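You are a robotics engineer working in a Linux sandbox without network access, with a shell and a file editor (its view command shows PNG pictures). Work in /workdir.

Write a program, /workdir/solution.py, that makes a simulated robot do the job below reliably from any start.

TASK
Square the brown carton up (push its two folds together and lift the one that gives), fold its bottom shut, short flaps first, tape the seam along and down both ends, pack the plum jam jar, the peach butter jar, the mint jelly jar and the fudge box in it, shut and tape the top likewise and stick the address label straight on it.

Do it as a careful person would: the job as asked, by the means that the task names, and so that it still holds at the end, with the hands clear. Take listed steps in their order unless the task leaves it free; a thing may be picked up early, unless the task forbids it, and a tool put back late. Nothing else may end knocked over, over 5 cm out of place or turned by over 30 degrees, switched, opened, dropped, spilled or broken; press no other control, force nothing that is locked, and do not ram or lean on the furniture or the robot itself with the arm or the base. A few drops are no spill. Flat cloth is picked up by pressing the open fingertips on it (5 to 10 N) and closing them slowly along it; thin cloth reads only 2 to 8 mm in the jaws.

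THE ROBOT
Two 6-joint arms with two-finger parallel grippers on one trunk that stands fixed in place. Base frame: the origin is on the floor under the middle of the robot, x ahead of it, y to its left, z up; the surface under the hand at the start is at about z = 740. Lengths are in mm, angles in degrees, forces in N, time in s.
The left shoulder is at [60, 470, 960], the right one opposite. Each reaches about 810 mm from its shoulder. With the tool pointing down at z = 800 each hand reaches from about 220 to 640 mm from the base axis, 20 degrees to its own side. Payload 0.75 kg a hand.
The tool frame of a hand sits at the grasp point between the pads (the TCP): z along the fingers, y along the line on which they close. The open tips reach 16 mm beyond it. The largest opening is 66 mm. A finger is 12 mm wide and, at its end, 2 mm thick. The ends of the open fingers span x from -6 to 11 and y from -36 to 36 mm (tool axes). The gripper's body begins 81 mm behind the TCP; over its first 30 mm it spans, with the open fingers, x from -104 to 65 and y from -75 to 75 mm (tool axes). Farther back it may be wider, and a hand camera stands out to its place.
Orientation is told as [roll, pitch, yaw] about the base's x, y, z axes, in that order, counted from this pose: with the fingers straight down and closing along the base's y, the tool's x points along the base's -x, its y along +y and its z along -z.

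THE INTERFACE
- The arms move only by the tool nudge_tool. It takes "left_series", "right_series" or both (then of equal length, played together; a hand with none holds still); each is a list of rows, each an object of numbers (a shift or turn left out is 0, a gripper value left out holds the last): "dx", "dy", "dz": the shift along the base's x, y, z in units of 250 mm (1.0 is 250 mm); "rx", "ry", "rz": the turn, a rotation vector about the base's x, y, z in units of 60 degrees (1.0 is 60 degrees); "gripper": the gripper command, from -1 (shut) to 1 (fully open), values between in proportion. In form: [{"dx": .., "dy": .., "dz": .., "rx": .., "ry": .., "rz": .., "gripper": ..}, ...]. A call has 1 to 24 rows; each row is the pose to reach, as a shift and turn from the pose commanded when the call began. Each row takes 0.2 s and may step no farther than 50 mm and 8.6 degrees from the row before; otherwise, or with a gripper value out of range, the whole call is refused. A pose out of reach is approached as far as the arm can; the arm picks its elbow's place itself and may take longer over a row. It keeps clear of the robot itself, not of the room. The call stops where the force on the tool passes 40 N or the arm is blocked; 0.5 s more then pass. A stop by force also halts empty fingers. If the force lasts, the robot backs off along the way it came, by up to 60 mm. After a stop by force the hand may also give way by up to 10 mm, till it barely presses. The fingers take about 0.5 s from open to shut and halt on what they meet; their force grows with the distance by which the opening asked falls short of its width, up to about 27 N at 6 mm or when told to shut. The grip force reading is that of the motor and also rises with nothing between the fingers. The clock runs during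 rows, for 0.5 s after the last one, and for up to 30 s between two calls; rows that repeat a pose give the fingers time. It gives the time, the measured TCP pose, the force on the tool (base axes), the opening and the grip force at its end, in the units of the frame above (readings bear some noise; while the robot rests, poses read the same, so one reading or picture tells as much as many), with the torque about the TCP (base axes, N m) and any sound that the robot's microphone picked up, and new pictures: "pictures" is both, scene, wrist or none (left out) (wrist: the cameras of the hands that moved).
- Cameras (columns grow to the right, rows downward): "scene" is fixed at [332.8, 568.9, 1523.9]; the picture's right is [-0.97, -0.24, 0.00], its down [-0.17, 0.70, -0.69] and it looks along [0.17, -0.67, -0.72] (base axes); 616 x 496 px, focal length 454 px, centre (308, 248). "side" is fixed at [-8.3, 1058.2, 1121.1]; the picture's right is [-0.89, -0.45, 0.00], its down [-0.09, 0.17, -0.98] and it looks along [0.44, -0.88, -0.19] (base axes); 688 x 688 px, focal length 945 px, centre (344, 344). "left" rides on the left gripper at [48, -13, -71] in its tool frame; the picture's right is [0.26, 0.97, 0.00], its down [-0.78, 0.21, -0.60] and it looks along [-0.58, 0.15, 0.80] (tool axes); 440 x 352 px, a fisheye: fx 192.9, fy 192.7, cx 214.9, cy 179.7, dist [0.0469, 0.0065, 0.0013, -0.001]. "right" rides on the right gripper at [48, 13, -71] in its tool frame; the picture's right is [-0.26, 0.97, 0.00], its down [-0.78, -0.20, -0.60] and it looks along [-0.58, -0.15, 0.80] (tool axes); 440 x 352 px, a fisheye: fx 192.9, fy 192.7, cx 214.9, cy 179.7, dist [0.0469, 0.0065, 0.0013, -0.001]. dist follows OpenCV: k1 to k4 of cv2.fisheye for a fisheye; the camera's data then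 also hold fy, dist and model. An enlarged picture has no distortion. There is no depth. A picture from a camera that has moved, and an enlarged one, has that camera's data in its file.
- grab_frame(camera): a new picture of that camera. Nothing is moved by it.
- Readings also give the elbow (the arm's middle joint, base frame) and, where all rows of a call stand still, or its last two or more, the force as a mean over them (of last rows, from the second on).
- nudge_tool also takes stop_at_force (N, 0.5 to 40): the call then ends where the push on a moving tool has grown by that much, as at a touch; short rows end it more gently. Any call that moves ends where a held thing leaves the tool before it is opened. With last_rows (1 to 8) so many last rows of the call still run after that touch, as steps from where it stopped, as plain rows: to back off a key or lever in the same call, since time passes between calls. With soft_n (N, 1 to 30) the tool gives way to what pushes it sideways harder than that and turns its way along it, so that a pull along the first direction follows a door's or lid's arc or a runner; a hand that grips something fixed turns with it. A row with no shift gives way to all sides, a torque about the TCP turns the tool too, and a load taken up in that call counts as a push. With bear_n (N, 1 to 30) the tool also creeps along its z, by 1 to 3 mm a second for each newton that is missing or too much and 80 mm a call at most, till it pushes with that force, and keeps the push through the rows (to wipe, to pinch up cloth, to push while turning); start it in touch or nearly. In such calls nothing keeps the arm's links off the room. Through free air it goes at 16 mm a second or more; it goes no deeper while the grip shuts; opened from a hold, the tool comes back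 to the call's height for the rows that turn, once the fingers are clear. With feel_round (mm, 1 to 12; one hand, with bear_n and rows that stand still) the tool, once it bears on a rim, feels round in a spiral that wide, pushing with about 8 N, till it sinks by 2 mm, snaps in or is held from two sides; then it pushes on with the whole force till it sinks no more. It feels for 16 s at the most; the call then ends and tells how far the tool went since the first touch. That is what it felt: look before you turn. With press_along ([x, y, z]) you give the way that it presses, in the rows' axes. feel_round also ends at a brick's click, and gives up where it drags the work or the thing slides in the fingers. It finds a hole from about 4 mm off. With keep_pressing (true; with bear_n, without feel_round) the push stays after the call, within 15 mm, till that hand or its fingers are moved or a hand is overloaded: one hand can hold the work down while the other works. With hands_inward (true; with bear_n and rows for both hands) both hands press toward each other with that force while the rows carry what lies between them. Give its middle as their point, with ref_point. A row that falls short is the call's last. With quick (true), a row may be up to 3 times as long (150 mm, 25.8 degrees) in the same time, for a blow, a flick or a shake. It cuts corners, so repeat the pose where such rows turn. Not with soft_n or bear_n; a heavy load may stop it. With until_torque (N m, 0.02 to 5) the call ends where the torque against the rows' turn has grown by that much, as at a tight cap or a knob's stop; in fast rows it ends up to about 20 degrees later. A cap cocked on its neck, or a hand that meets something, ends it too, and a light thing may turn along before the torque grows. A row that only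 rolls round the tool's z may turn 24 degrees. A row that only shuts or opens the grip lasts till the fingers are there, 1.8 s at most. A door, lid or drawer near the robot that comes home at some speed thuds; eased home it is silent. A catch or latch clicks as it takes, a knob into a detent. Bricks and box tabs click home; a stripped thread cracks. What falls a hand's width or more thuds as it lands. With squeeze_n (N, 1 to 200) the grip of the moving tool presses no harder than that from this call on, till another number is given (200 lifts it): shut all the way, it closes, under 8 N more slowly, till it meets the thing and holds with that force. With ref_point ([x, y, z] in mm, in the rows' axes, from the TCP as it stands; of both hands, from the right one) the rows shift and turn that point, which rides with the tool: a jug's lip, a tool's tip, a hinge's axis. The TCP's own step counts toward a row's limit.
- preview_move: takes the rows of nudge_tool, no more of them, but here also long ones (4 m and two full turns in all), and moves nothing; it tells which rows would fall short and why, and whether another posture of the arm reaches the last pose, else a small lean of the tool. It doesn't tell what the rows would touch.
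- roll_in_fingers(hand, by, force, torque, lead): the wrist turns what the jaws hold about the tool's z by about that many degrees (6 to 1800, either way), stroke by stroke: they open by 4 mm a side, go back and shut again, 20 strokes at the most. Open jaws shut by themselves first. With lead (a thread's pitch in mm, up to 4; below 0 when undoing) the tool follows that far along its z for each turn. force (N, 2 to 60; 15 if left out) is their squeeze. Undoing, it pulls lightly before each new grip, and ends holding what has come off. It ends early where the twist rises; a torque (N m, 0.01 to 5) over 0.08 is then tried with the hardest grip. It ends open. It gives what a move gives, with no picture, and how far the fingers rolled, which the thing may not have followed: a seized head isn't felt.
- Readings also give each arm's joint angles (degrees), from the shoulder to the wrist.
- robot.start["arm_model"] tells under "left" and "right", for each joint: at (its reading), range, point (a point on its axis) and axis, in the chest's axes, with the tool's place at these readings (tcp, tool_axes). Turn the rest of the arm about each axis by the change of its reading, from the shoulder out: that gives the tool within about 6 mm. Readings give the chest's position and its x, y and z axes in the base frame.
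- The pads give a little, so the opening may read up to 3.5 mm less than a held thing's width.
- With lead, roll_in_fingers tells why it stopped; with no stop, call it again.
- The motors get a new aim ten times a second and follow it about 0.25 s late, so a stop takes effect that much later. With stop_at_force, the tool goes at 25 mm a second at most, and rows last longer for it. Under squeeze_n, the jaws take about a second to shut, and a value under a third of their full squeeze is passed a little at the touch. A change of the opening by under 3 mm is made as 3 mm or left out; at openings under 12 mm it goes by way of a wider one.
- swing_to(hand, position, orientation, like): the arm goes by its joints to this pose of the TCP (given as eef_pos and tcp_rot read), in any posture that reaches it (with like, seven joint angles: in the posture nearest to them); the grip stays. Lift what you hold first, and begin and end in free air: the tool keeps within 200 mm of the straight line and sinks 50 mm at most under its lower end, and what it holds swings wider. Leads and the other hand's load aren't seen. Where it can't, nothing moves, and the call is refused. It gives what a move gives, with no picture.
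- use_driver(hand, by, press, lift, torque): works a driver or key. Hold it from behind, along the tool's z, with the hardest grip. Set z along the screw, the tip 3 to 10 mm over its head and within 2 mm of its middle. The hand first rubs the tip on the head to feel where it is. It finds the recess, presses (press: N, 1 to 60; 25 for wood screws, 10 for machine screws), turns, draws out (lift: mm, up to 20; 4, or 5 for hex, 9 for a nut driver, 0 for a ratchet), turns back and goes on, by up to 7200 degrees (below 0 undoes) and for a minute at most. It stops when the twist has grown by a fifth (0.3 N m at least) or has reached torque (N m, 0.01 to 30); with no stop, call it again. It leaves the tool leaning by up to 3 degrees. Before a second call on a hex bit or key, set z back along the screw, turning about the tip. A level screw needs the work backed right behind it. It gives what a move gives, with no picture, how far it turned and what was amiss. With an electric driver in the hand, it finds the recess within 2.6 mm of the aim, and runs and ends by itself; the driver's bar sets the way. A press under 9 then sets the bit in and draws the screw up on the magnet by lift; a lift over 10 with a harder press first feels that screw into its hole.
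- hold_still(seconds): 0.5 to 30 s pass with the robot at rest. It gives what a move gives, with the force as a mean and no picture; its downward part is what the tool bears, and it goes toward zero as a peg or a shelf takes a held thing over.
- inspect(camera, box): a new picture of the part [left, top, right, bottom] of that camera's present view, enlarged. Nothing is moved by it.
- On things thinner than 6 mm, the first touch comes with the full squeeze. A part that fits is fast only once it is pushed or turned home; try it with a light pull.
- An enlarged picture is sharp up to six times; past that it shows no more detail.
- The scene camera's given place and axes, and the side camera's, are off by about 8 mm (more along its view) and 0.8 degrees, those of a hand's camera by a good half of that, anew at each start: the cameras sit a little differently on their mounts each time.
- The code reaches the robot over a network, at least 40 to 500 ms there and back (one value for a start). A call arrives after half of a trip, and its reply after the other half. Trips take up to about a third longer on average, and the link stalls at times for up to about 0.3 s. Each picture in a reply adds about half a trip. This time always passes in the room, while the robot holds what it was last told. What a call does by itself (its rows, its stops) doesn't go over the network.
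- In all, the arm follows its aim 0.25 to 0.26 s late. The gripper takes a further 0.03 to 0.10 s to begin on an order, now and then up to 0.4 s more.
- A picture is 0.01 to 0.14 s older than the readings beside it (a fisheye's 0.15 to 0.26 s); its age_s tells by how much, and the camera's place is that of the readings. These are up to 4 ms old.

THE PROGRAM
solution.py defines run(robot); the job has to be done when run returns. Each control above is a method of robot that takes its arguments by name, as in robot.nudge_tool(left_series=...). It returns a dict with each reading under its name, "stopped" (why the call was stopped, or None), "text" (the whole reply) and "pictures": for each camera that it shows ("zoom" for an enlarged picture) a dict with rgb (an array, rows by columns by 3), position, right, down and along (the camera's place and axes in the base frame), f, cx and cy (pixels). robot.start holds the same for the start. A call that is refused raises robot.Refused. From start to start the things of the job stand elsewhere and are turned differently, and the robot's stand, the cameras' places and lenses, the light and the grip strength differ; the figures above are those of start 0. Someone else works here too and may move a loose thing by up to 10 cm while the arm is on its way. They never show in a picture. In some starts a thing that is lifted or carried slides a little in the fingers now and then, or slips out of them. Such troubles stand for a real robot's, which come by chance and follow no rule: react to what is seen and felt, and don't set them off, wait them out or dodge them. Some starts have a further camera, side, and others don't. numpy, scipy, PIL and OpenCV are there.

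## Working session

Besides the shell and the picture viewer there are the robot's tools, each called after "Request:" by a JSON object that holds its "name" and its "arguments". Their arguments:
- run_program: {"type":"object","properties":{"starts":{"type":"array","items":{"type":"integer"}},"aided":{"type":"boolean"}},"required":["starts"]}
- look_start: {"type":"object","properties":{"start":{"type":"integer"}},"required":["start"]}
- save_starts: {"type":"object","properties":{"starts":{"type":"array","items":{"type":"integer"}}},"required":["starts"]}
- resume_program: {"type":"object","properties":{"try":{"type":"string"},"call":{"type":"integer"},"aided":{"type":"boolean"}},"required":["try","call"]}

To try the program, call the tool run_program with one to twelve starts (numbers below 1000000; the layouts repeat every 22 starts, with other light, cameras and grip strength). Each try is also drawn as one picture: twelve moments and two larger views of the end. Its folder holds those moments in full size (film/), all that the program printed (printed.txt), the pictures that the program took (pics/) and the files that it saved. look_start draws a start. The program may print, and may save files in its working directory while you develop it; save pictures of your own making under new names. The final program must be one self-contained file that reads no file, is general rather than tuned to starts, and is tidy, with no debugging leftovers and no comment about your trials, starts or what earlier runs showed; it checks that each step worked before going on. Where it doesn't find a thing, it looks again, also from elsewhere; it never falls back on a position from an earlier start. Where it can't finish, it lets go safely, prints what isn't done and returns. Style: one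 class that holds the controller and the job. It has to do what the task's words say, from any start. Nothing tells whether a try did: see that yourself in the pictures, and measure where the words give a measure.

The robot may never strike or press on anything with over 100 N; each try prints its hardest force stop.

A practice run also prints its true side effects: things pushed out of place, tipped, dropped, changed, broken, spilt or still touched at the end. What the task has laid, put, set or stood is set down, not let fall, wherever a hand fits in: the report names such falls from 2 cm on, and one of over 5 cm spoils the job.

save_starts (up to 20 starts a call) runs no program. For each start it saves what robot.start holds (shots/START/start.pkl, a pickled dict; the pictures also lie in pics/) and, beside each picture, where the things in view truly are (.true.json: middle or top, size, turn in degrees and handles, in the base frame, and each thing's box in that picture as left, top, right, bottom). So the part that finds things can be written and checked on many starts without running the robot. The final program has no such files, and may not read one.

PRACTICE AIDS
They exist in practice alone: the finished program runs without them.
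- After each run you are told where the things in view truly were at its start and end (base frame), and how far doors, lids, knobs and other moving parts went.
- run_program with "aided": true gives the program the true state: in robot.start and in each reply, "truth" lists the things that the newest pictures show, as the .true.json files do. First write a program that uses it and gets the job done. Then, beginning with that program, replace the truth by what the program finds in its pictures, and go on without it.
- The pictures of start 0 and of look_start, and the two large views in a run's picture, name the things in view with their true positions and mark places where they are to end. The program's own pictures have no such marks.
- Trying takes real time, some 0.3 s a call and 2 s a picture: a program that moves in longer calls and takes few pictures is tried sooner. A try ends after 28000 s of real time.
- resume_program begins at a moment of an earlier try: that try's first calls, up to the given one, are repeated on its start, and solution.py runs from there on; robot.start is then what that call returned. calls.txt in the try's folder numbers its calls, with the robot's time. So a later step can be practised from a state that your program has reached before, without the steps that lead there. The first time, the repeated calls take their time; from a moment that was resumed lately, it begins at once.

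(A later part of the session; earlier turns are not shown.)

```bash
cd /workdir && cat src/a_geometry.py src/b_control.py
```

```text
"""Builds a flat carton up, packs it, tapes it shut and labels it.

Lengths are in mm and angles in degrees. A pose is a pair (position, rotation matrix) in the
base frame; a waypoint may add the opening of the jaws as a third item.
"""
import contextlib
import itertools
import math
import re

import cv2
import numpy as np
from scipy.optimize import least_squares, minimize
from scipy.spatial.transform import Rotation


def vec(*values):
    return np.array(values, float)


X, Y, Z = np.eye(3)
DOWN = np.diag([-1., 1., -1.])
SIGN = {'left': 1, 'right': -1}
SIDE = {k: side for side, k in SIGN.items()}
SHOULDER = {'left': vec(60, 470, 960), 'right': vec(60, -470, 960)}
UPPER_ARM, FOREARM, HAND, FINGERTIP = 305.9, 300., 199.7, 16.
FINGER_TAPER = 18
JOINT_LOW = vec(-175, -104, 2, -175, -105, -175)
JOINT_HIGH = vec(175, 70, 178, 175, 126, 175)
# Friction and sag leave each joint within this band round its command, before any load.
PLAY_LOW = vec(-.12, -.3, -.05, -.2, 0, -.17)
PLAY_HIGH = vec(.15, .75, .75, .2, .3, .15)
TABLE = 740.
PLATFORM = 185, 835  # front edge and top of the robot's own stand


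def unit(v):
    v = np.asarray(v, float)
    return v / np.linalg.norm(v, axis=-1, keepdims=True)


def cos_sin(angle):
    return math.cos(math.radians(angle)), math.sin(math.radians(angle))


def bearing(v):
    return math.degrees(math.atan2(v[1], v[0]))


def wrap(angle, period=360):
    return (angle + period / 2) % period - period / 2


def rx(angle):
    c, s = cos_sin(angle)
    return np.array([[1, 0, 0], [0, c, -s], [0, s, c]])


def ry(angle):
    c, s = cos_sin(angle)
    return np.array([[c, 0, s], [0, 1, 0], [-s, 0, c]])


def rz(angle):
    c, s = cos_sin(angle)
    return np.array([[c, -s, 0], [s, c, 0], [0, 0, 1]])


def from_rotvec(v):
    return Rotation.from_rotvec(v, degrees=True).as_matrix()


def to_rotvec(rot):
    return Rotation.from_matrix(rot).as_rotvec(degrees=True)


def blend(a, b, t):
    return a[0] + (b[0] - a[0]) * t, from_rotvec(to_rotvec(b[1] @ a[1].T) * t) @ a[1]


def apart(a, b):
    """Distance and angle between two poses."""
    return np.linalg.norm(a[0] - b[0]), np.linalg.norm(to_rotvec(a[1] @ b[1].T))


def hand(heading, pitch=90, roll=0):
    """Fingers pointing along `heading`, `pitch` below level, rolled about their own axis.

    Unrolled, the jaws close on a level line and the camera hangs on the near, lower side.
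    """
    return rz(heading) @ ry(pitch - 90) @ DOWN @ rz(roll)


def tips_at(point, rot, *opening):
    return (point - rot[:, 2] * FINGERTIP, rot) + opening


def forward(side, q):
    k = -SIGN[side]
    waist = rz(k * q[0])
    elbow = SHOULDER[side] + waist @ ry(q[1] - 78.79) @ X * UPPER_ARM
    forearm = waist @ ry(q[1] + q[2] - 90)
    end = forearm @ rx(k * q[3]) @ ry(q[4]) @ rx(k * q[5])
    rot = np.c_[-end[:, 2], end[:, 1], end[:, 0]]
    return elbow + forearm[:, 0] * FOREARM + rot[:, 2] * HAND, rot


def inverse(side, point, rot):
    """Joint angles for both postures of the wrist; a wrist out of reach is drawn in."""
    k = -SIGN[side]
    wrist = point - rot[:, 2] * HAND - SHOULDER[side]
    d = min(np.linalg.norm(wrist), UPPER_ARM + FOREARM - 1)
    rise = math.degrees(math.atan2(wrist[2], math.hypot(wrist[0], wrist[1])))
    up = math.degrees(math.acos((UPPER_ARM**2 + d * d - FOREARM**2) / (2 * UPPER_ARM * d)))
    down = math.degrees(math.acos((FOREARM**2 + d * d - UPPER_ARM**2) / (2 * FOREARM * d)))
    arm = [k * bearing(wrist), 78.79 - rise - up, 11.21 + up + down]
    m = (rz(bearing(wrist)) @ ry(down - rise)).T @ np.c_[rot[:, 2], rot[:, 1], -rot[:, 0]]
    bend = math.degrees(math.acos(np.clip(m[0, 0], -1, 1)))
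    first, last = bearing((-m[2, 0], m[1, 0])), bearing((m[0, 2], m[0, 1]))
    return [vec(*arm, k * first, bend, k * last),
            vec(*arm, k * wrap(first + 180), -bend, k * wrap(last + 180))]


def joint_room(q):
    return min((q - JOINT_LOW).min(), (JOINT_HIGH - q).min())


def reach(side, point, rot):
    return np.linalg.norm(point - rot[:, 2] * HAND - SHOULDER[side])


def shoulder_load(q, payload):
    """Torque in N m that the arm and a payload in kg put on the shoulder."""
    upper, fore = UPPER_ARM * cos_sin(q[1] - 78.79)[0], FOREARM * cos_sin(q[1] + q[2] - 90)[0]
    tool = (ry(q[1] + q[2] - 90) @ rx(q[3]) @ ry(q[4]))[0, 0]
    return (2.29 * upper + 1.42 * fore + 100 * tool + payload * (upper + fore + HAND * tool)) / 102


def within_reach(side, pose):
    """The pose, with the hand leant toward its shoulder as far as the arm needs."""
    point, rot = pose[:2]
    for _ in range(30):
        if reach(side, point, rot) < 590:
            break
        rot = from_rotvec(2 * unit(np.cross(rot[:, 2], point - SHOULDER[side]))) @ rot
    return (point, rot) + pose[2:]


def hand_outline(side, pose, opening):
    """Points on fingers, rail, cameras and wrist, for keeping the hand off things."""
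    half = [(x * k, opening / 2 + y, z) for k in (1, -1)
            for x, y, z in ((6, 2, 16), (15, 13, -12), (24, 24, -40), (22, 24, -72))]
    half += [(x * k, y, z) for k in (1, -1) for x, y, z in (
        (15, 75, -80), (23, 40, -80), (30, 0, -80), (15, 75, -102), (30, 30, -140), (35, 35, -200))]
    half += [(-100, 21, -92), (-110, 21, -118), (-80, 21, -102), (-50, 21, -112)]
    lens = [(x, y - 13 * SIGN[side], z) for y in (-15, 15) for x, z in ((65, -74), (44, -60))]
    return pose[0] + np.r_[half, np.array(half) * (1, -1, 1), lens] @ pose[1].T


def outside(points, x, y, half_x, half_y, rounding):
    """How far points lie outside a rounded rectangle, seen from above."""
    out = np.abs(points[..., :2] - (x, y)) - (half_x, half_y)
    return np.linalg.norm(np.maximum(out, 0), axis=-1) + np.minimum(out.max(-1), 0) - rounding


def level_grid(centre, half_x, half_y, step):
    x, y = (np.arange(-(half // step), half // step + 1) * step for half in (half_x, half_y))
    return np.stack(np.meshgrid(x, y, [0], indexing='ij'), -1)[:, :, 0] + centre


def block_distance(points, blocks, centre, yaw):
    """Least distance from points to a thing made of rounded blocks; below 0 inside it."""
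    local = (points - (*centre[:2], TABLE)) @ rz(yaw)
    least = math.inf
    for *shape, height in blocks:
        least = min(least, np.maximum(outside(local, *shape), local[:, 2] - height).min())
    return least


def rectangle(half_x, half_y, z=0):
    """Points all round a level rectangle."""
    t = np.linspace(-1, 1, 12, endpoint=False)
    ring = np.r_[np.c_[t, t * 0 + 1], np.c_[t * 0 + 1, -t]]
    return np.c_[np.r_[ring, -ring] * (half_x, half_y), np.full(48, z)]


def cuboid(half_x, half_y, low, high):
    return np.array(list(itertools.product((-half_x, half_x), (-half_y, half_y), (low, high))), float)


def cylinder(x, y, radius, low, high):
    return np.array([vec(x, y, z) + rz(a) @ X * radius for a in range(0, 360, 12) for z in (low, high)])


def carton_panels(shape, x, y, yaw, skew=0, *bends):
    """The carton as panels of four corners each, with its walls `skew` off square.

    The bends are those of the upper flaps: the long left and right, the short near and far one.
    """
    if shape == 'flat':
        panels = cuboid(121, HALF_FLAT, 2, 9)[np.array([(0, 2, 4, 6), (1, 3, 5, 7)])]
    elif shape == 'tube':
        c, s = cos_sin(90 - skew)
        ring = [(102, 1), (102 - 149 * c, 2 + 149 * s), (-102 - 149 * c, 2 + 149 * s), (-102, 1)]
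        panels = [[(end, *corner) for end in (-121, 121) for corner in pair]
                  for pair in zip(ring, ring[1:] + ring[:1])]
    elif shape == 'lying':
        panels = cuboid(86, 76, 0, 206)[np.array(
            [(0, 1, 2, 3), (0, 1, 4, 5), (2, 3, 6, 7), (1, 3, 5, 7), (0, 2, 4, 6)])]
    else:
        panels = []
        for turn, bend in zip((0, 180, 90, 270), bends):
            hinge, half, top = (HALF_LENGTH, 76, -4) if turn % 180 else (HALF_WIDTH, 103, 0)
            top += RIMS[shape] - TABLE
            c, s = cos_sin(bend)
            wall = [(end, hinge + 1.5, z) for z in (0, top) for end in (-half, half)]
            flap = [(end, hinge - r * s + c, top + r * c + s)
                    for r in (0, 73) for end in (3 - half, half - 3)]
            panels += list([wall, flap] @ rz(turn).T)
        panels = panels @ np.array([X, Y + X * cos_sin(skew)[1], Z])
    return panels @ rz(yaw).T + (x, y, TABLE)


def on_flap(hinge, angle, radius, out=0):
    """Distance from the carton's middle, and height, of a point on the outer face of a flap."""
    c, s = cos_sin(angle)
    return hinge - radius * s + (2 + out) * c, radius * c + (2 + out) * s


CARTON, GUN, FEEDER, FUDGE = 'brown carton', 'tape gun', 'label feeder', 'fudge box'
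LABEL, STUCK = 'address label', 'label on the carton'
TAPES = {'inverted': 'tape on the bottom', 'upright': 'tape on the top'}
JARS = 'plum jam jar', 'peach butter jar', 'mint jelly jar'
ITEMS = *JARS, FUDGE
# Each thing as rounded blocks: x and y of the middle, half length, half width, rounding, height.
BLOCKS = {'flat': [(0, 0, 122, 174, 0, 12)], 'tube': [(0, -15, 122, 118, 0, 152)],
          'inverted': [(0, 0, 103, 76, 0, 245)], 'lying': [(0, 0, 86, 76, 0, 206)],
          'upright': [(0, 0, 103, 76, 0, 174)],
          GUN: [(36, 8, 0, 0, 54, 58), (-90, -16, 68, 14, 0, 48), (60, -30, 94, 32, 0, 58)],
          FEEDER: [(0, 0, 60, 59, 0, 76)], LABEL: [(0, 0, 38, 57, 0, 76)],
          FUDGE: [(0, 0, 40, 22.5, 0, 40)], **{jar: [(0, 0, 0, 0, 26, 66)] for jar in JARS}}
# For each shape of the carton: the height of its walls' top.
RIMS = {'flat': TABLE, 'tube': TABLE, 'inverted': 911, 'lying': 946, 'upright': 840}
# Tints against the table: warmth (red over blue), redness and brightness, as logarithms.
BROWN, ORANGE, RED, GOLD = (.45, 0, 0), (.9, 0, -.25), (.85, .8, -.35), (.35, 0, .25)
WHITE, CREAM, SLATE, SHADE = (-.08, 0, .45), (.08, 0, .4), (-.1, 0, -.35), (.45, 0, -.5)
# How each thing looks from above: layers of (height, [rounded rectangle and its tint]).
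PATTERNS = {
    CARTON: [(749, [(0, 0, 122, 174, 0, BROWN), (86, 27, 36, 2.5, 0, SHADE),
                    (-86, 27, 36, 2.5, 0, SHADE)])],
    GUN: [(796, [(36, 8, 0, 0, 53, ORANGE), (36, 8, 0, 0, 37, RED)]),
          (779, [(-93, -17, 65, 12, 0, RED)])],
    LABEL: [(815, [(0, 26, 52, 52, 0, SLATE), (0, 0, 38, 57, 0, WHITE), (0, -14, 33, 6.5, 0, RED)])],
    STUCK: [(840, [(0, 0, 38, 57, 0, vec(*WHITE) - BROWN), (0, -14, 33, 6.5, 0, vec(*RED) - BROWN)])],
    **{tape: [(RIMS[shape], [(0, 0, 100, 24, 0, vec(*ORANGE) - BROWN)])] for shape, tape in TAPES.items()},
    FUDGE: [(780, [(0, 0, 40, 22.5, 0, RED), (0, 0, 40, 15.5, 0, CREAM)])],
    **{jar: [(806, [(0, 0, 0, 0, 25, GOLD), (0, 0, 0, 0, 17, WHITE)])] for jar in JARS}}
GLASS = dict(zip(JARS, ((.18, .3, -.95), (.95, .05, -.55), (.08, -.68, -.55))))
LIKENESS = {CARTON: .4, GUN: .4, LABEL: .33, STUCK: .45, FUDGE: .5, **dict.fromkeys(JARS, .36)}
WHOLE_TABLE = vec(510, -40, TABLE), (270, 600)
TABLE_GRID = level_grid(WHOLE_TABLE[0], 280, 660, 5)
WIDTHS = {GUN: 23, FUDGE: 45, **{jar: 52 for jar in JARS}}
HALF_LENGTH, HALF_WIDTH, HALF_FLAT = 101.5, 74.5, 174.
PACK_PITCH = 62
SEAM = -25  # the seam's heading at which the right arm bears the gun best
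HOLDING = hand(-75, 38, 180)
# The gun's frame: from the handle's middle toward the roller, toward the roll, and across.
GUN_CENTRE, ROLLER = vec(94.3, 17.2, 0), vec(234, -35, 0)
GUN_GRIP = vec(46, 0, -1), hand(180, 84)
GUN_SOLIDS = [(RED, cuboid(65, 10, -15, 15)), (ORANGE, cylinder(130, 25, 53, -27, 28)),
              (RED, cylinder(130, 25, 37, 27, 27))]
# For each shape of the carton: likely skews and bends.
LIKELY = {'flat': [()], 'tube': [(80,), (50,), (15,)], 'lying': [()], **dict.fromkeys(
    ('inverted', 'upright'),
    [(0, 0, 0, 0, 0), (0, 0, 0, 85, 85), (0, 50, 50, 90, 90), (0, 88, 88, 90, 90)])}
# Joint angles from which a hand's camera sees the table, with every joint well exercised.
TOUR = np.array([
    (50, -15, 125, -45, 40, -115), (75, 25, 75, -65, 100, -120), (45, 15, 70, -15, 45, -160),
    (25, -15, 130, 60, 20, -160), (50, -25, 140, -45, 20, -40), (60, -20, 155, -130, 55, -15),
    (60, 25, 65, -30, 90, -15), (35, 0, 80, -10, 80, 35), (55, 35, 35, -15, 100, 50),
    (25, 35, 40, 50, 95, 40), (-5, 20, 60, 30, 110, -20), (-35, -35, 150, 85, 80, 40),
    (-10, -10, 110, 0, 100, 0), (0, -15, 105, 0, 70, 0)], float)


class Unfinished(Exception):
    """A step could not be done."""


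class Mishap(Unfinished):
    """Something went wrong that another try may mend."""


class Slipped(Mishap):
    """A held thing left the fingers."""


def expect(condition, trouble):
    if not condition:
        raise Mishap(trouble)


class CartonPacker:
    """Controls both arms and does the job with them."""

    def __init__(self, robot):
        self.robot = robot
        self.reply, self.sounds = robot.start, []
        # Per arm: 6 joint offsets, 3 shoulder shifts, 3 camera shifts, 3 camera turns.
        self.errors = {side: np.zeros(15) for side in SIGN}
        self.payload = {side: 0. for side in SIGN}
        self.aim, self.play, self.trim = {}, {}, {}
        self.restart_from_readings(*SIGN)
        self.things, self.table = {}, None
        self.table_tint = {side: np.zeros(3) for side in SIGN}
        self.shape, self.skew, self.bends, self.seen_at = 'flat', 0, (), None
        self.floor, self.fold_height, self.views = {1: 0, -1: 0}, 5.3, []
        self.flat_place = self.swept = self.gun_grip = self.held = self.taped = None
        self.gun_shift, self.tries, self.packed, self.way_back = 0, 0, {}, []

    # ------------------------------------------------------------------ arms

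    def call(self, control, **arguments):
        self.reply = control(**arguments)
        for line in re.findall('heard: (.*)', self.reply['text']):
            self.sounds += line.split(', ')

    def joints(self, side):
        return np.delete(vec(*self.reply[side + '_joint angles']), 2)

    def true_pose(self, side, q):
        point, rot = forward(side, q + self.errors[side][:6])
        return point + self.errors[side][6:9], rot

    def pose(self, side):
        return self.true_pose(side, self.joints(side))

    def goal(self, side):
        return self.true_pose(side, self.aim[side])

    def opening(self, side):
        return self.reply[side + '_opening']

    def force(self, side):
        return vec(*self.reply[side + '_contact_force'])

    def torque(self, side):
        return vec(*self.reply[side + '_wrist_torque'])

    def postures(self, side, pose):
        error = self.errors[side]
        return [q - error[:6] for q in inverse(side, pose[0] - error[6:9], pose[1])]

    def nearest(self, side, pose, q):
        return min(self.postures(side, pose), key=lambda other: np.abs(other - q).sum())

    def play_band(self, side, q):
        load = shoulder_load(q, self.payload[side]) * vec(0, 1, 0, 0, 0, 0)
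        return PLAY_LOW + .08 * load, PLAY_HIGH + .2 * load

    def command(self, side, q, play):
        return forward(side, np.clip(q - play - self.trim[side], JOINT_LOW + .3, JOINT_HIGH - .3))

    def plan_rows(self, paths, speed, turn):
        """Cuts straight paths into rows of (joints, play, command, opening) for each hand."""
        state = {s: (self.aim[s], self.play[s], self.command(s, self.aim[s], self.play[s]))
                 for s in paths}
        begin = {s: self.goal(s) for s in paths}
        rows = []
        for waypoints in zip(*paths.values()):
            ends = dict(zip(paths, waypoints))
            spans = [apart(ends[s], begin[s]) for s in paths]
            count = math.ceil(max(max(d / speed, a / turn) for d, a in spans) * 5 - .01) or 1
            for i in range(1, count + 1):
                after = {}
                for s in paths:
                    q = self.nearest(s, blend(begin[s], ends[s], i / count), state[s][0])
                    play = np.clip(state[s][1] - 15 * (q - state[s][0]), *self.play_band(s, q))
                    after[s] = q, play, self.command(s, q, play)
                spans = [apart(after[s][2], state[s][2]) for s in paths]
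                parts = math.ceil(max(max(d / 48, a / 8.2) for d, a in spans)) or 1
                for j in range(1, parts + 1):
                    rows.append({s: (*after[s][:2], blend(state[s][2], after[s][2], j / parts),
                                     ends[s][2:]) for s in paths})
                state = after
            begin = ends
        return rows

    def move(self, speed=150., turn=35., hold=0, options=None, **paths):
        """Moves one hand or both through waypoints, and raises Mishap if they can't get there."""
        rows = self.plan_rows(paths, speed, turn)
        rows += rows[-1:] * hold
        for first in range(0, len(rows), 24):
            chunk, series = rows[first:first + 24], {}
            for s in paths:
                origin, axes = self.command(s, self.aim[s], self.play[s])
                series[s + '_series'] = []
                for _, _, (point, rot), opening in (row[s] for row in chunk):
                    values = np.r_[(point - origin) / 250, to_rotvec(rot @ axes.T) / 60,
                                   np.clip(np.divide(opening, 33) - 1, -1, 1)]
                    names = 'dx', 'dy', 'dz', 'rx', 'ry', 'rz', 'gripper'
                    series[s + '_series'].append(dict(zip(names, values.tolist())))
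            self.call(self.robot.nudge_tool, **series, **(options or {}))
            self.check_stop()
            if 'out of reach' in self.reply['text']:
                self.restart_from_readings(*paths)
                return expect(all(apart(self.pose(s), paths[s][-1])[0] < 25 for s in paths),
                              'a pose was out of reach')
            for s in paths:
                self.aim[s], self.play[s] = chunk[-1][s][:2]

    def check_stop(self):
        reason = self.reply['stopped']
        if reason:
            self.restart_from_readings(*SIGN)
            raise (Slipped if 'left the tool' in reason else Mishap)(reason)

    def restart_from_readings(self, *sides):
        """At the start, and after a stop, the robot holds its hands where they stand."""
        for side in sides:
            self.aim[side], self.trim[side] = self.joints(side), np.zeros(6)
            self.play[side] = sum(self.play_band(side, self.aim[side])) / 2

    def go(self, side, *waypoints, **how):
        self.move(**{side: waypoints}, **how)

    def both(self, path, **how):
        """Moves both hands; `path` gives the waypoints for 1 (left) and -1 (right)."""
        self.move(**{side: path(k) for side, k in SIGN.items()}, **how)

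    def shifted(self, side, shift, *opening):
        point, rot = self.goal(side)
        return (point + shift, rot) + opening

    def shift(self, side, shift, *opening, **how):
        self.go(side, self.shifted(side, shift, *opening), **how)

    def grip(self, side, opening, **options):
        self.go(side, self.shifted(side, 0, opening), hold=2, options=options)

    def retrim(self, side, trim):
        self.aim[side] = self.aim[side] + trim - self.trim[side]
        self.trim[side] = trim

    def settle(self, *sides, within=1.5):
        """In free air: takes out what the soft joints have left of a move."""
        goals, trims = {s: self.goal(s) for s in sides}, dict(self.trim)
        misses = dict.fromkeys(sides, math.inf)
        for attempt in range(3):
            before, misses = misses, {s: apart(self.pose(s), goals[s])[0] for s in sides}
            blocked = [s for s in sides if misses[s] > max(5, .85 * before[s])]
            off = blocked or [s for s in sides if misses[s] > within and attempt < 2]
            if not off:
                break
            for s in off:
                self.retrim(s, trims[s] if blocked else self.trim[s] + self.joints(s) - self.aim[s])
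            self.move(**{s: [goals[s]] for s in off})
            if blocked:
                self.trace('! blocked', off)
                break

    def give(self, side):
        """How far a hand stands above its goal: the harder it presses, the farther."""
        return self.pose(side)[0][2] - self.goal(side)[0][2]

    def tips(self, side):
        point, rot = self.pose(side)
        return point + rot[:, 2] * FINGERTIP

    def span(self):
        return np.linalg.norm(self.tips('left') - self.tips('right'))

    def lower(self, side, height, **how):
        """Goes on down until the hand, as measured, is at this height."""
        self.shift(side, Z * (height - self.pose(side)[0][2]), speed=40, **how)

    def swing_joints(self, side, q):
        point, rot = forward(side, q)
        angles = Rotation.from_matrix(rot @ DOWN).as_euler('xyz', degrees=True)
        self.call(self.robot.swing_to, hand=side, position=point.tolist(),
                  orientation=angles.tolist(), like=np.insert(q, 2, 0).tolist())
        self.check_stop()
        self.aim[side] = self.joints(side)
        self.play[side] = np.clip(self.aim[side] - q, *self.play_band(side, q))
        self.trim[side] = self.aim[side] - q - self.play[side]

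    def ease(self, side, q, poses):
        """How far the joints keep from their limits, and the wrist from straight, along a path."""
        least = math.inf
        for a, b in zip(poses, poses[1:]):
            for t in np.linspace(0, 1, 7):
                q = min((q + wrap(other - q) for other in self.postures(side, blend(a, b, t))),
                        key=lambda other: np.abs(other - q).sum())
                least = min(least, joint_room(q), 3 * abs(q[4]))
        return least

    def clearance(self, points, but=()):
        """Least distance from these points to the things on the table."""
        return min((block_distance(points, BLOCKS[self.shape if name == CARTON else name], *place)
                    for name, place in self.things.items() if name not in but), default=math.inf)

    def hand_room(self, side, q):
        return self.clearance(hand_outline(side, self.true_pose(side, q), 66))

    def sweeps_clear(self, side, a, b):
        """Whether the hand keeps off the things on the table while its joints go from a to b."""
        rooms = [self.hand_room(side, a + (b - a) * t) for t in np.linspace(0, 1, 15)]
        return min(rooms) > min(35, rooms[0] - 2, rooms[-1] - 2)

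    def swing(self, side, pose, *then, flipped=False):
        """Goes to a pose through free air, in the posture that suits the poses that follow."""
        end, other = self.postures(side, pose)
        if flipped or then and (self.ease(side, end, (pose, *then))
                                < min(15, self.ease(side, other, (pose, *then)))):
            end = other
        away = vec(0, SIGN[side] * 40, 50)
        for out, back in sorted(itertools.product(range(4), repeat=2), key=sum):
            leave = within_reach(side, self.shifted(side, away * out))
            arrive = within_reach(side, (pose[0] + away * back, pose[1]))
            q = self.nearest(side, arrive, end) if back else end
            if joint_room(q) < -2 and back or not self.sweeps_clear(
                    side, self.nearest(side, leave, self.aim[side]), q):
                continue
            if out:
                self.go(side, leave)
            try:
                self.swing_joints(side, q)
            except self.robot.Refused:
                continue
            if back:
                self.go(side, pose[:2])
            return
        raise Mishap(f'the {side} arm found no free way')

    def rise(self, side, height=910):
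        self.go(side, within_reach(side, self.shifted(side, Z * max(0, height - self.goal(side)[0][2]))))

    def let_go(self, side, opening):
        self.grip(side, opening, squeeze_n=200)
        self.payload[side] = 0

    def over_carton(self, side):
        tips = vec(*self.tips(side)[:2], TABLE)[None]
        return block_distance(tips, BLOCKS[self.shape], *self.things[CARTON]) < 0

    def back_off(self, side):
        """Opens a hand a little and takes it up and aside; out of the open carton, straight up."""
        with contextlib.suppress(Mishap):
            self.go(side, self.pose(side))
            self.let_go(side, self.opening(side) + 14)
        point, rot = self.goal(side)
        inside = self.shape == 'upright' and self.over_carton(side)
        clear = Z * max(25, 950 - point[2]) if inside else Z * 25 - rot[:, 2] * 30
        for shift in (clear, Y * SIGN[side] * 50 + Z * max(50, 1010 - point[2])):
            with contextlib.suppress(Mishap):
                self.go(side, within_reach(side, (point + shift, rot)), speed=80)
```

```bash
cd /workdir && cat src/d_see.py src/e_fit.py src/j_find.py src/x_job.py
```

```text
    # ------------------------------------------------------------------ seeing

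    def unhidden(self, view):
        """Where a picture shows the room, and not the fingers or the rim of the lens."""
        rows, columns = view['rgb'].shape[:2]
        mask = np.zeros((rows, columns), np.uint8)
        cv2.circle(mask, (round(view['cx']), round(view['cy'])), 215, 1, -1)
        point, rot = self.true_pose(view['side'], view['joints'])
        for k in (1, -1):
            rings = np.array([[(x * half, k * (view['opening'] / 2 + y), z)
                               for x in (1, 0, -1) for y in (-2, thick)]
                              for z in np.linspace(19, -73, 14)
                              for half, thick in [np.minimum(vec(8, 4) + (16 - z) * vec(.32, .4), 27)]])
            pixels = self.project(view, point + rings @ rot.T).astype(np.int32)
            for pair in zip(pixels, pixels[1:]):
                cv2.fillConvexPoly(mask, cv2.convexHull(np.vstack(pair)), 0)
        return mask.astype(np.float32)

    def tints(self, view):
        """The picture as warmth, redness, brightness and a fourth layer that is 1 where it counts."""
        if 'tints' not in view:
            red, green, blue = np.moveaxis(np.log(view['rgb'].astype(np.float32) + 6), 2, 0)
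            mask, light = self.unhidden(view), (red + green + blue) / 3
            around = cv2.blur(light * mask, (101, 101)) / (cv2.blur(mask, (101, 101)) + 1e-6)
            view['tints'] = np.dstack([red - blue, 1.7 * (.58 * red - green + .42 * blue),
                                       light - around, mask])
        return view['tints'] - np.append(self.table_tint[view['side']], 0).astype(np.float32)

    def sample(self, view, image, points):
        """What an image of this view holds at a two-dimensional array of points."""
        return cv2.remap(image, self.project(view, points).astype(np.float32), None, cv2.INTER_LINEAR)

    def balance_colours(self, views):
        """Takes the table's own tint, as each camera shows it, for neutral."""
        table = level_grid(vec(480, 0, TABLE), 160, 560, 20)
        for side in SIGN:
            seen = np.vstack([self.sample(view, self.tints(view), table).reshape(-1, 4)
                              for view in views if view['side'] == side])
            self.table_tint[side] += np.median(seen[seen[:, 3] > .99, :3], axis=0) * (1, 1, 0)

    def top_view(self, views, grid):
        """The tints of a level grid of points, from the views that see each point best."""
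        total = np.zeros(grid.shape[:2] + (4,))
        for view in views:
            seen = self.sample(view, self.tints(view), grid)
            ray = view['eye'] - grid
            weight = (seen[..., 3] > .99) * (1e5 * ray[..., 2] / np.linalg.norm(ray, axis=2)**3 / 300)**2
            total += seen * weight[..., None]
        return (total[..., :3] / (total[..., 3:] + 1e-9)).astype(np.float32)

    @staticmethod
    def likeness(top, shapes, yaw, step):
        """For each point of a top view, how well a pattern laid there correlates with it."""
        size = max(math.hypot(abs(x) + a, abs(y) + b) + r for x, y, a, b, r, _ in shapes) + 12
        grid = level_grid(0, size, size, step) @ rz(yaw)
        pattern, mask = np.zeros(grid.shape, np.float32), np.zeros(grid.shape[:2], np.float32)
        for *shape, tint in shapes:
            distance = outside(grid, *shape)
            pattern += np.clip(.5 - distance / (step + 1), 0, 1)[..., None] * (tint - pattern)
            mask = np.maximum(mask, distance < size / 8)
        mask /= mask.sum()
        pattern -= (pattern * mask[..., None]).sum((0, 1))
        product = sum(cv2.filter2D(top[..., i], -1, pattern[..., i] * mask) for i in range(3))
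        variance = (cv2.filter2D(top * top, -1, mask) - cv2.filter2D(top, -1, mask)**2).sum(2)
        expected = (pattern**2 * mask[..., None]).sum()
        return product / np.sqrt(expected * (np.maximum(variance, 0) + expected / 8))

    def match_pattern(self, name, views, centre, span, yaws, step, avoid=()):
        """The (likeness, place, yaw) that fits a thing's pattern best within a span of a centre."""
        margin = 225 if name == CARTON else 175 if name == GUN else 100
        grid = level_grid(vec(*centre[:2], 0), span[0] + margin, span[1] + margin, step)
        allowed = outside(grid, *centre[:2], *span, 0) <= 0
        for place in avoid:
            allowed &= outside(grid, *place[:2], 0, 0, 45) > 0
        layers = [(self.top_view(views, grid + Z * z), shapes) for z, shapes in PATTERNS[name]]
        if name in JARS:  # a lid is bright right out to its rim
            rim = np.abs(outside(level_grid(0, 25, 25, step), 0, 0, 0, 0, 20.5)) < 3.5
            allowed &= cv2.filter2D(layers[0][0][..., 2], -1, rim / rim.sum()) > -.2
        best = -1, centre, 0
        for yaw in yaws:
            fits = allowed * np.mean([self.likeness(*layer, yaw, step) for layer in layers], axis=0)
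            if fits.max() > best[0]:
                best = fits.max(), grid[np.unravel_index(fits.argmax(), fits.shape)], yaw
        return best

    def locate(self, name, views, centre, span, yaws, avoid=()):
        """The same, first roughly and then to the millimetre."""
        step = 5 if name in (CARTON, GUN) else 3
        _, centre, yaw = self.match_pattern(name, views, centre, span, yaws, step, avoid)
        yaws = [0] if name in JARS else yaw + np.arange(-6, 6.1, 1.5)
        fit, centre, yaw = self.match_pattern(name, views, centre, (9, 9), yaws, step / 3)
        return fit, vec(*centre[:2], PATTERNS[name][0][0]), yaw

    def clear_of_hands(self, view):
        """Where a picture shows neither hand."""
        mask, side = self.tints(view)[..., 3].copy(), SIDE[-SIGN[view['side']]]
        other = hand_outline(side, self.true_pose(side, view['other']), 30)
        if ((other - view['eye']) @ view['axes'][:, 2]).min() > 30:
            cv2.fillConvexPoly(mask, cv2.convexHull(self.project(view, other).astype(np.int32)), 0)
        return mask

    def evidence(self, view, colour):
        """Per pixel: 1 where it has the colour, -1 where it has not, 0 where a hand hides it."""
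        warmth, redness, _, seen = np.moveaxis(self.tints(view), 2, 0)
        red = np.clip((redness - .45) / .15, -1, 1)
        warm = np.clip((warmth - .55 * colour[0]) / .12, -1, 1)
        found = red if colour == RED else np.minimum(warm, -red)
        return seen * np.maximum(found, -self.clear_of_hands(view))

    def outline_score(self, views, solids, margin):
        """A function that tells how well the outlines of (colour, corners) solids fit the views.

        The views are resampled as plain cameras that frame the given solids with a margin.
        """
        frames, colours = [], sorted({colour for colour, _ in solids})
        for view in views:
            rays = np.vstack([corners for _, corners in solids]) - view['eye']
            along = unit(unit(rays).mean(0))
            right = unit(np.cross(view['axes'][:, 1], along))
            axes = np.c_[right, np.cross(along, right), along]
            focal = 160 / min(np.abs(rays @ axes[:, :2] / (rays @ axes[:, 2:])).max() + margin, 1.7)
            grid = view['eye'] + level_grid(Z * focal, 160, 160, 1).swapaxes(0, 1) @ axes.T
            layers = [self.sample(view, self.evidence(view, colour), grid) for colour in colours]
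            for layer in layers:
                known = np.abs(layer)
                layer -= .6 * known * cv2.blur(layer, (21, 21)) / (cv2.blur(known, (21, 21)) + 1e-3)
            frames.append((view['eye'], axes, focal, layers))

        def score(solids):
            total = area = 0
            for eye, axes, focal, layers in frames:
                canvas = np.zeros((321, 321), np.uint8)
                for colour, corners in solids:
                    local = (corners - eye) @ axes
                    pixels = 16 * (local[:, :2] * focal / np.maximum(local[:, 2:], 5) + 160)
                    cv2.fillConvexPoly(canvas, cv2.convexHull(pixels.astype(np.int32)),
                                       colours.index(colour) + 1, shift=4)
                for i, layer in enumerate(layers):
                    covered = layer[canvas == i + 1]
                    total, area = total + covered.sum(), area + np.abs(covered).sum()
            return total, total / (area + 1)
        return score

    def edge_score(self, views, blur):
        """A function that tells how well the visible edges of panels lie on edges in the views."""
        slopes, along = [], np.linspace(.06, .94, 9)[:, None]
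        for view in views:
            smooth = cv2.GaussianBlur(self.tints(view)[..., :3], (0, 0), blur) * blur
            down, right = np.gradient(smooth, axis=(0, 1))
            slopes.append(np.dstack([(right**2).sum(2), 2 * (right * down).sum(2), (down**2).sum(2),
                                     cv2.erode(self.clear_of_hands(view), np.ones((5, 5)))]))

        def score(panels):
            begin, end = (panels[:, corners].reshape(-1, 1, 3) for corners in ([0, 0, 3, 3], [1, 2, 1, 2]))
            points, sides = begin + (end - begin) * along, panels[:, 1:3] - panels[:, :1]
            normals = unit(np.cross(sides[:, :1], sides[:, 1:]))
            to_panel = np.linalg.inv(np.concatenate([sides, normals], 1))
            local, total = (points.reshape(-1, 3) - panels[:, :1]) @ to_panel, 0
            for view, slope in zip(views, slopes):
                eye = (view['eye'] - panels[:, :1]) @ to_panel
                hit = eye + (local - eye) * eye[..., 2:] / (eye - local + 1e-9)[..., 2:]
                hidden = ((local[..., 2] * np.sign(eye[..., 2]) < -1)
                          & (np.abs(hit[..., :2] - .5).max(-1) < .495)).any(0)
                pixels = self.project(view, points).astype(np.float32)
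                dx, dy = np.moveaxis(np.gradient(pixels, axis=1), 2, 0)
                xx, xy, yy, seen = np.moveaxis(cv2.remap(slope, pixels, None, cv2.INTER_LINEAR), 2, 0)
                length = np.hypot(dx, dy) + 1e-6
                across = np.sqrt(np.abs(xx * dy * dy - xy * dx * dy + yy * dx * dx)) / length
                total += (seen * length * (across / (across + .1) - .25)).ravel() @ ~hidden
            return total
        return score

    @staticmethod
    def best_fit(score, start, steps):
        """Improves the first values of `start`, as many as there are steps."""
        x, rest = start[:len(steps)], start[len(steps):]
        for scale in (1, .3):
            simplex = x + np.vstack([0 * steps, np.diag(steps * scale)])
            x = minimize(lambda x: -score(np.r_[x, rest]), x, method='Nelder-Mead', options={
                'initial_simplex': simplex, 'xatol': .15, 'fatol': math.inf, 'maxfev': 500}).x
        return np.r_[x, rest]

    def fit_carton(self, views, shape):
        """How well a shape fits, the best values for its panels, and how purely brown they are.

        The outline finds the carton; the edges then give its flaps and its exact place.
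        """
        centre, yaw = self.things[CARTON]
        frame = carton_panels('inverted', *centre[:2], yaw, *LIKELY['inverted'][0])
        outline = self.outline_score(views, [(BROWN, panel) for panel in frame], .25)
        rough, fine = self.edge_score(views, 1.8), self.edge_score(views, .8)

        def brown(x, part=0):
            return outline([(BROWN, panel) for panel in carton_panels(shape, *x)])[part]

        def near(x):
            return brown(x) / 40 + rough(carton_panels(shape, *x))

        def exact(x):
            return fine(carton_panels(shape, *x)) - (x[3]**2 / 2 if len(x) > 4 else 0)

        steps = vec(20, 20, 12, 12)[:4 if shape == 'tube' else 3]
        tried = [vec(centre[0] + x, centre[1] + y, yaw + turn, *rest)
                 for x, y, turn, rest in itertools.product(
                     (0, -55, 55), (0, -55, 55), (0, -30, 30, -60, 60, 90), LIKELY[shape])]
        starts = [max(tried[:len(LIKELY[shape])], key=brown)] + sorted(tried, key=brown)[-3:]
        fits = [self.best_fit(brown, start, steps) for start in starts]
        x = max((np.r_[x[:2], yaw + wrap(x[2] - yaw, 180), x[3:]] for x in fits), key=near)
        for part in (.25, .15):
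            for i in range(4, len(x)):
                x = max((np.r_[x[:i], bend, x[i + 1:]] for bend in range(-15, 121 if i > 5 else 94, 3)),
                        key=near)
            x = self.best_fit(near, x, steps * part)
        x = self.best_fit(exact, x, vec(2, 2, 1, 1.5, 3, 3, 3, 3)[:len(x)])
        return near(x), x, brown(x, 1)

    def fit_gun(self, view):
        """How the hand holds the gun, and how purely the gun's colours fill its outline."""
        point, rot = self.true_pose('right', view['joints'])

        def grip(x):
            return x[:3], from_rotvec(x[3:]) @ GUN_GRIP[1]

        def solids(x):
            place, turn = grip(x)
            return [(colour, point + (corners - place) @ turn @ rot.T) for colour, corners in GUN_SOLIDS]

        def fit(x):
            return score(solids(x))[0] - 240 * np.log1p(((x - usual) / spread)**2).sum()

        usual, spread = vec(40, 0, -2, 0, -4, 0), vec(80, 3.5, 3.5, 2.5, 5, 80)
        score = self.outline_score([view], solids(usual), .1)
        tried = [usual + (u, 0, 0, 0, pivot, turn) for u, pivot, turn in itertools.product(
            (-16, -8, 0, 8), (-20, -10, 0, 10), (0, 8, 16))]
        x = self.best_fit(fit, max(tried, key=fit), vec(5, 2, 3, 2, 4, 4))
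        return grip(x), score(solids(x))[1]

    # ------------------------------------------------------------------ finding things

    def tour(self, side, stations):
        """Pictures from those of these joint angles that the arm can get to."""
        views = []
        for q in stations:
            if self.hand_room(side, q) > 35 and self.sweeps_clear(side, self.aim[side], q):
                with contextlib.suppress(self.robot.Refused):
                    self.swing_joints(side, q)
                    views.append(self.look(side))
        return views

    def survey(self):
        """Looks round with both hands, calibrates the arms from the pictures and finds all things."""
        views = []
        for side in SIGN:
            self.swing_joints(side, TOUR[-1])
        for aside, margin in ((0, .12), (8, .06), (-8, 0)):
            for side in SIGN:
                views += self.tour(side, TOUR + aside * vec(1, 0, 0, 0, 0, 1))
            if self.calibrate(views) > 300:
                self.balance_colours(views)
                if self.find_all(views) > margin:
                    return True
        raise Unfinished('not all things for the job were found')

    def find_all(self, views):
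        """Notes where each thing is; gives by how much the poorest find is better than needed."""
        fits = {}
        for name in (CARTON, GUN, LABEL, FUDGE):
            fits[name], centre, yaw = self.locate(name, views, *WHOLE_TABLE, range(0, 360, 10))
            self.put(name, centre, wrap(yaw))
        lids = []
        for _ in range(7):
            lids.append(self.locate(JARS[0], views, *WHOLE_TABLE, [0], [lid[1] for lid in lids]))
        lids = [(fit - (self.clearance(vec(*centre[:2], TABLE)[None], JARS) < 10), centre,
                 self.glass_tint(views, centre)) for fit, centre, _ in lids]
        for name in JARS:
            fits[name], centre = max(((fit + min(.1, .45 - math.dist(tint, GLASS[name])), centre)
                                      for fit, centre, tint in lids), key=lambda jar: jar[0])
            self.put(name, centre, 0)
        self.things[CARTON][0][2] = TABLE
        self.table = self.top_view(views, TABLE_GRID)
        self.trace('! found', *[f'{name[:4]} {fit:.2f}' for name, fit in fits.items()])
        return min(fit - LIKENESS[name] for name, fit in fits.items())

    def glass_tint(self, views, centre):
        """The tint of a jar's contents, as the views show it from the side."""
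        seen = [np.ones((1, 4))]
        for view in views:
            toward = view['eye'] - centre
            wall = np.array([[vec(*centre[:2], z) + rz(bearing(toward) + a) @ X * 25
                              for a in range(-30, 31, 15)] for z in range(750, 791, 8)])
            if unit(toward)[2] < .8 and np.linalg.norm(toward) < 650:
                seen.append(self.sample(view, self.tints(view), wall).reshape(-1, 4))
        seen = np.vstack(seen)
        seen = seen[seen[:, 3] > .99, :3]
        return np.median(seen[seen[:, 2] <= np.percentile(seen[:, 2], 60)], axis=0)

    def put(self, name, centre, yaw):
        self.things[name] = centre, yaw
        if name == LABEL:
            self.things[FEEDER] = centre + rz(yaw) @ Y * 26, yaw

    def is_bare(self, spot):
        """Whether the survey showed nothing but table round this spot."""
        tints = self.table[outside(TABLE_GRID, *spot[:2], 0, 0, 55) < 0]
        return (np.abs(tints) > (.15, .15, .3)).any(1).mean() < .1

    def still_there(self, name, side):
        """Looks at a thing from where the hand is. False if it has moved; it is then found anew."""
        centre, yaw = self.things[name]
        yaws = [0] if name in JARS else yaw + vec(-6, 0, 6)
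        fit, seen, turn = self.locate(name, [self.look(side)], centre, (9, 9), yaws)
        self.trace('! seen', name, round(fit, 2), seen - centre, turn - yaw)
        if fit > LIKENESS[name] and np.linalg.norm((seen - centre)[:2]) < 12:
            if self.pose(side)[0][2] > seen[2] + 90:
                self.put(name, seen, turn)
            return True
        self.rise(side)
        self.search(name, side)
        return False

    def search(self, name, side):
        """Finds a thing again: near where it was, from above, or else anywhere on the table."""
        centre, yaw = self.things[name]
        others = [self.things[other][0] for other in JARS if other != name]
        yaws = [0] if name in JARS else yaw + np.arange(0, 360, 10)
        views, area = [], (centre, (130, 130))
        for turn in (0, 50, -50, None):
            if turn is None:
                views, area = views + self.tour(side, TOUR), WHOLE_TABLE
            else:
                heading = bearing(centre - SHOULDER[side]) + turn
                point = vec(*centre[:2], 1010) - rz(heading) @ X * 50
                self.swing(side, within_reach(side, (point, hand(heading, 75))))
                self.grip(side, 66)
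                views.append(self.look(side))
            fit, seen, turned = self.locate(name, views, *area, yaws, others)
            self.trace('! searched', name, round(fit, 2), seen - centre, turned - yaw)
            if fit > LIKENESS[name] + .08:
                return self.put(name, seen, turned)
        raise Unfinished(f'the {name} was not found again')

    def watch(self, sides, turn=0):
        """Takes the hands to where they see the carton whole, from above and past their fingers."""
        centre = self.things[CARTON][0]
        target = vec(min(centre[0], 430), .7 * centre[1], TABLE + BLOCKS[self.shape][0][-1] * .55)
        for side in sides:
            heading = turn - 60 * SIGN[side]
            rot = hand(heading, 60)
            eye = target - hand(heading, 51)[:, 2] * 400
            self.swing(side, within_reach(side, (eye - rot @ vec(48, 0, -71), rot)))
        self.move(**{side: [self.shifted(side, 0, 66)] for side in sides})

    def find_carton(self, *shapes, sides=tuple(SIGN)):
        """Sees which of these shapes the carton has, where it is and how it is bent."""
        if self.seen_at == self.reply['time'] and self.shape in shapes:
            return self.things[CARTON]
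        self.views = []
        for turn in (0, 20, -20):
            self.watch(sides, turn)
            self.views += [self.look(side) for side in sides]
            _, x, purity, shape = max((self.fit_carton(self.views, shape) + (shape,) for shape in shapes),
                                      key=lambda fit: fit[0])
            self.trace('! carton', shape, x[:4], x[4:].round(), round(purity, 2))
            if purity > (.3 if shape == 'upright' else .6):
                self.shape, self.skew, self.bends = shape, np.r_[x, 0][3], x[4:]
                self.things[CARTON], self.seen_at = (vec(*x[:2], RIMS[shape]), x[2]), self.reply['time']
                return self.things[CARTON]
        raise Unfinished('the carton was not found as it should be')

    def measure_gun(self):
        grip, purity = self.fit_gun(self.look('right'))
        self.trace('! grip', grip[0], to_rotvec(grip[1] @ GUN_GRIP[1].T), round(purity, 2))
        if purity > .5:
            pivot = to_rotvec(grip[1] @ GUN_GRIP[1].T)[1]
            self.gun_grip = grip[0] * (1, 0, 1), ry(pivot) @ GUN_GRIP[1]

    # ------------------------------------------------------------------ the job

    def recover(self):
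        """After a mishap: puts down what is held and takes both hands clear."""
        if self.held and self.held[0] != GUN:
            with contextlib.suppress(Mishap):
                self.put_item_back()
        self.back_off('left')
        if self.held and self.holds('right', GUN):
            with contextlib.suppress(Mishap):
                self.rise('right', self.things[CARTON][0][2] + 280)
                self.go('right', self.roller_at(0, 120, 45), speed=80)
                self.put_gun_back()
        self.held = None
        self.back_off('right')

    def achieve(self, step, *arguments):
        """Repeats a step, which looks before it acts, until it finds its work done."""
        trouble = 'it did not work out'
        for self.tries in range(7):
            try:
                if step(*arguments):
                    return
            except (Mishap, self.robot.Refused) as mishap:
                trouble = str(mishap)
                self.trace('! MISHAP', mishap)
                self.recover()
        raise Unfinished(trouble)

    def steps(self):
        return [('find the things', self.survey),
                ('clear the middle of the table', self.clear_lane),
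                ('square the carton up', self.square_up),
                ('stand it bottom up', self.stand_up),
                ('fold the short bottom flaps', self.fold_short_flaps),
                ('shut and tape the bottom', self.seal, 'inverted', self.shut_bottom),
                ('tip the carton on its end', self.tip_over, 'inverted', 'lying'),
                ('turn it upright', self.tip_over, 'lying', 'upright'),
                *[(f'pack the {name}', self.pack, name) for name in ITEMS],
                ('shut and tape the top', self.seal, 'upright', self.shut_top),
                ('stick the label on', self.stick_label)]

    def do_job(self):
        steps = self.steps()
        try:
            while steps:
                self.achieve(*steps[0][1:])
                del steps[0]
            print('The carton is packed, taped and labelled.')
        except Unfinished as trouble:
            self.recover()
            print(f'Stopped, as {trouble}. Not done:', '; '.join(step[0] for step in steps))
```

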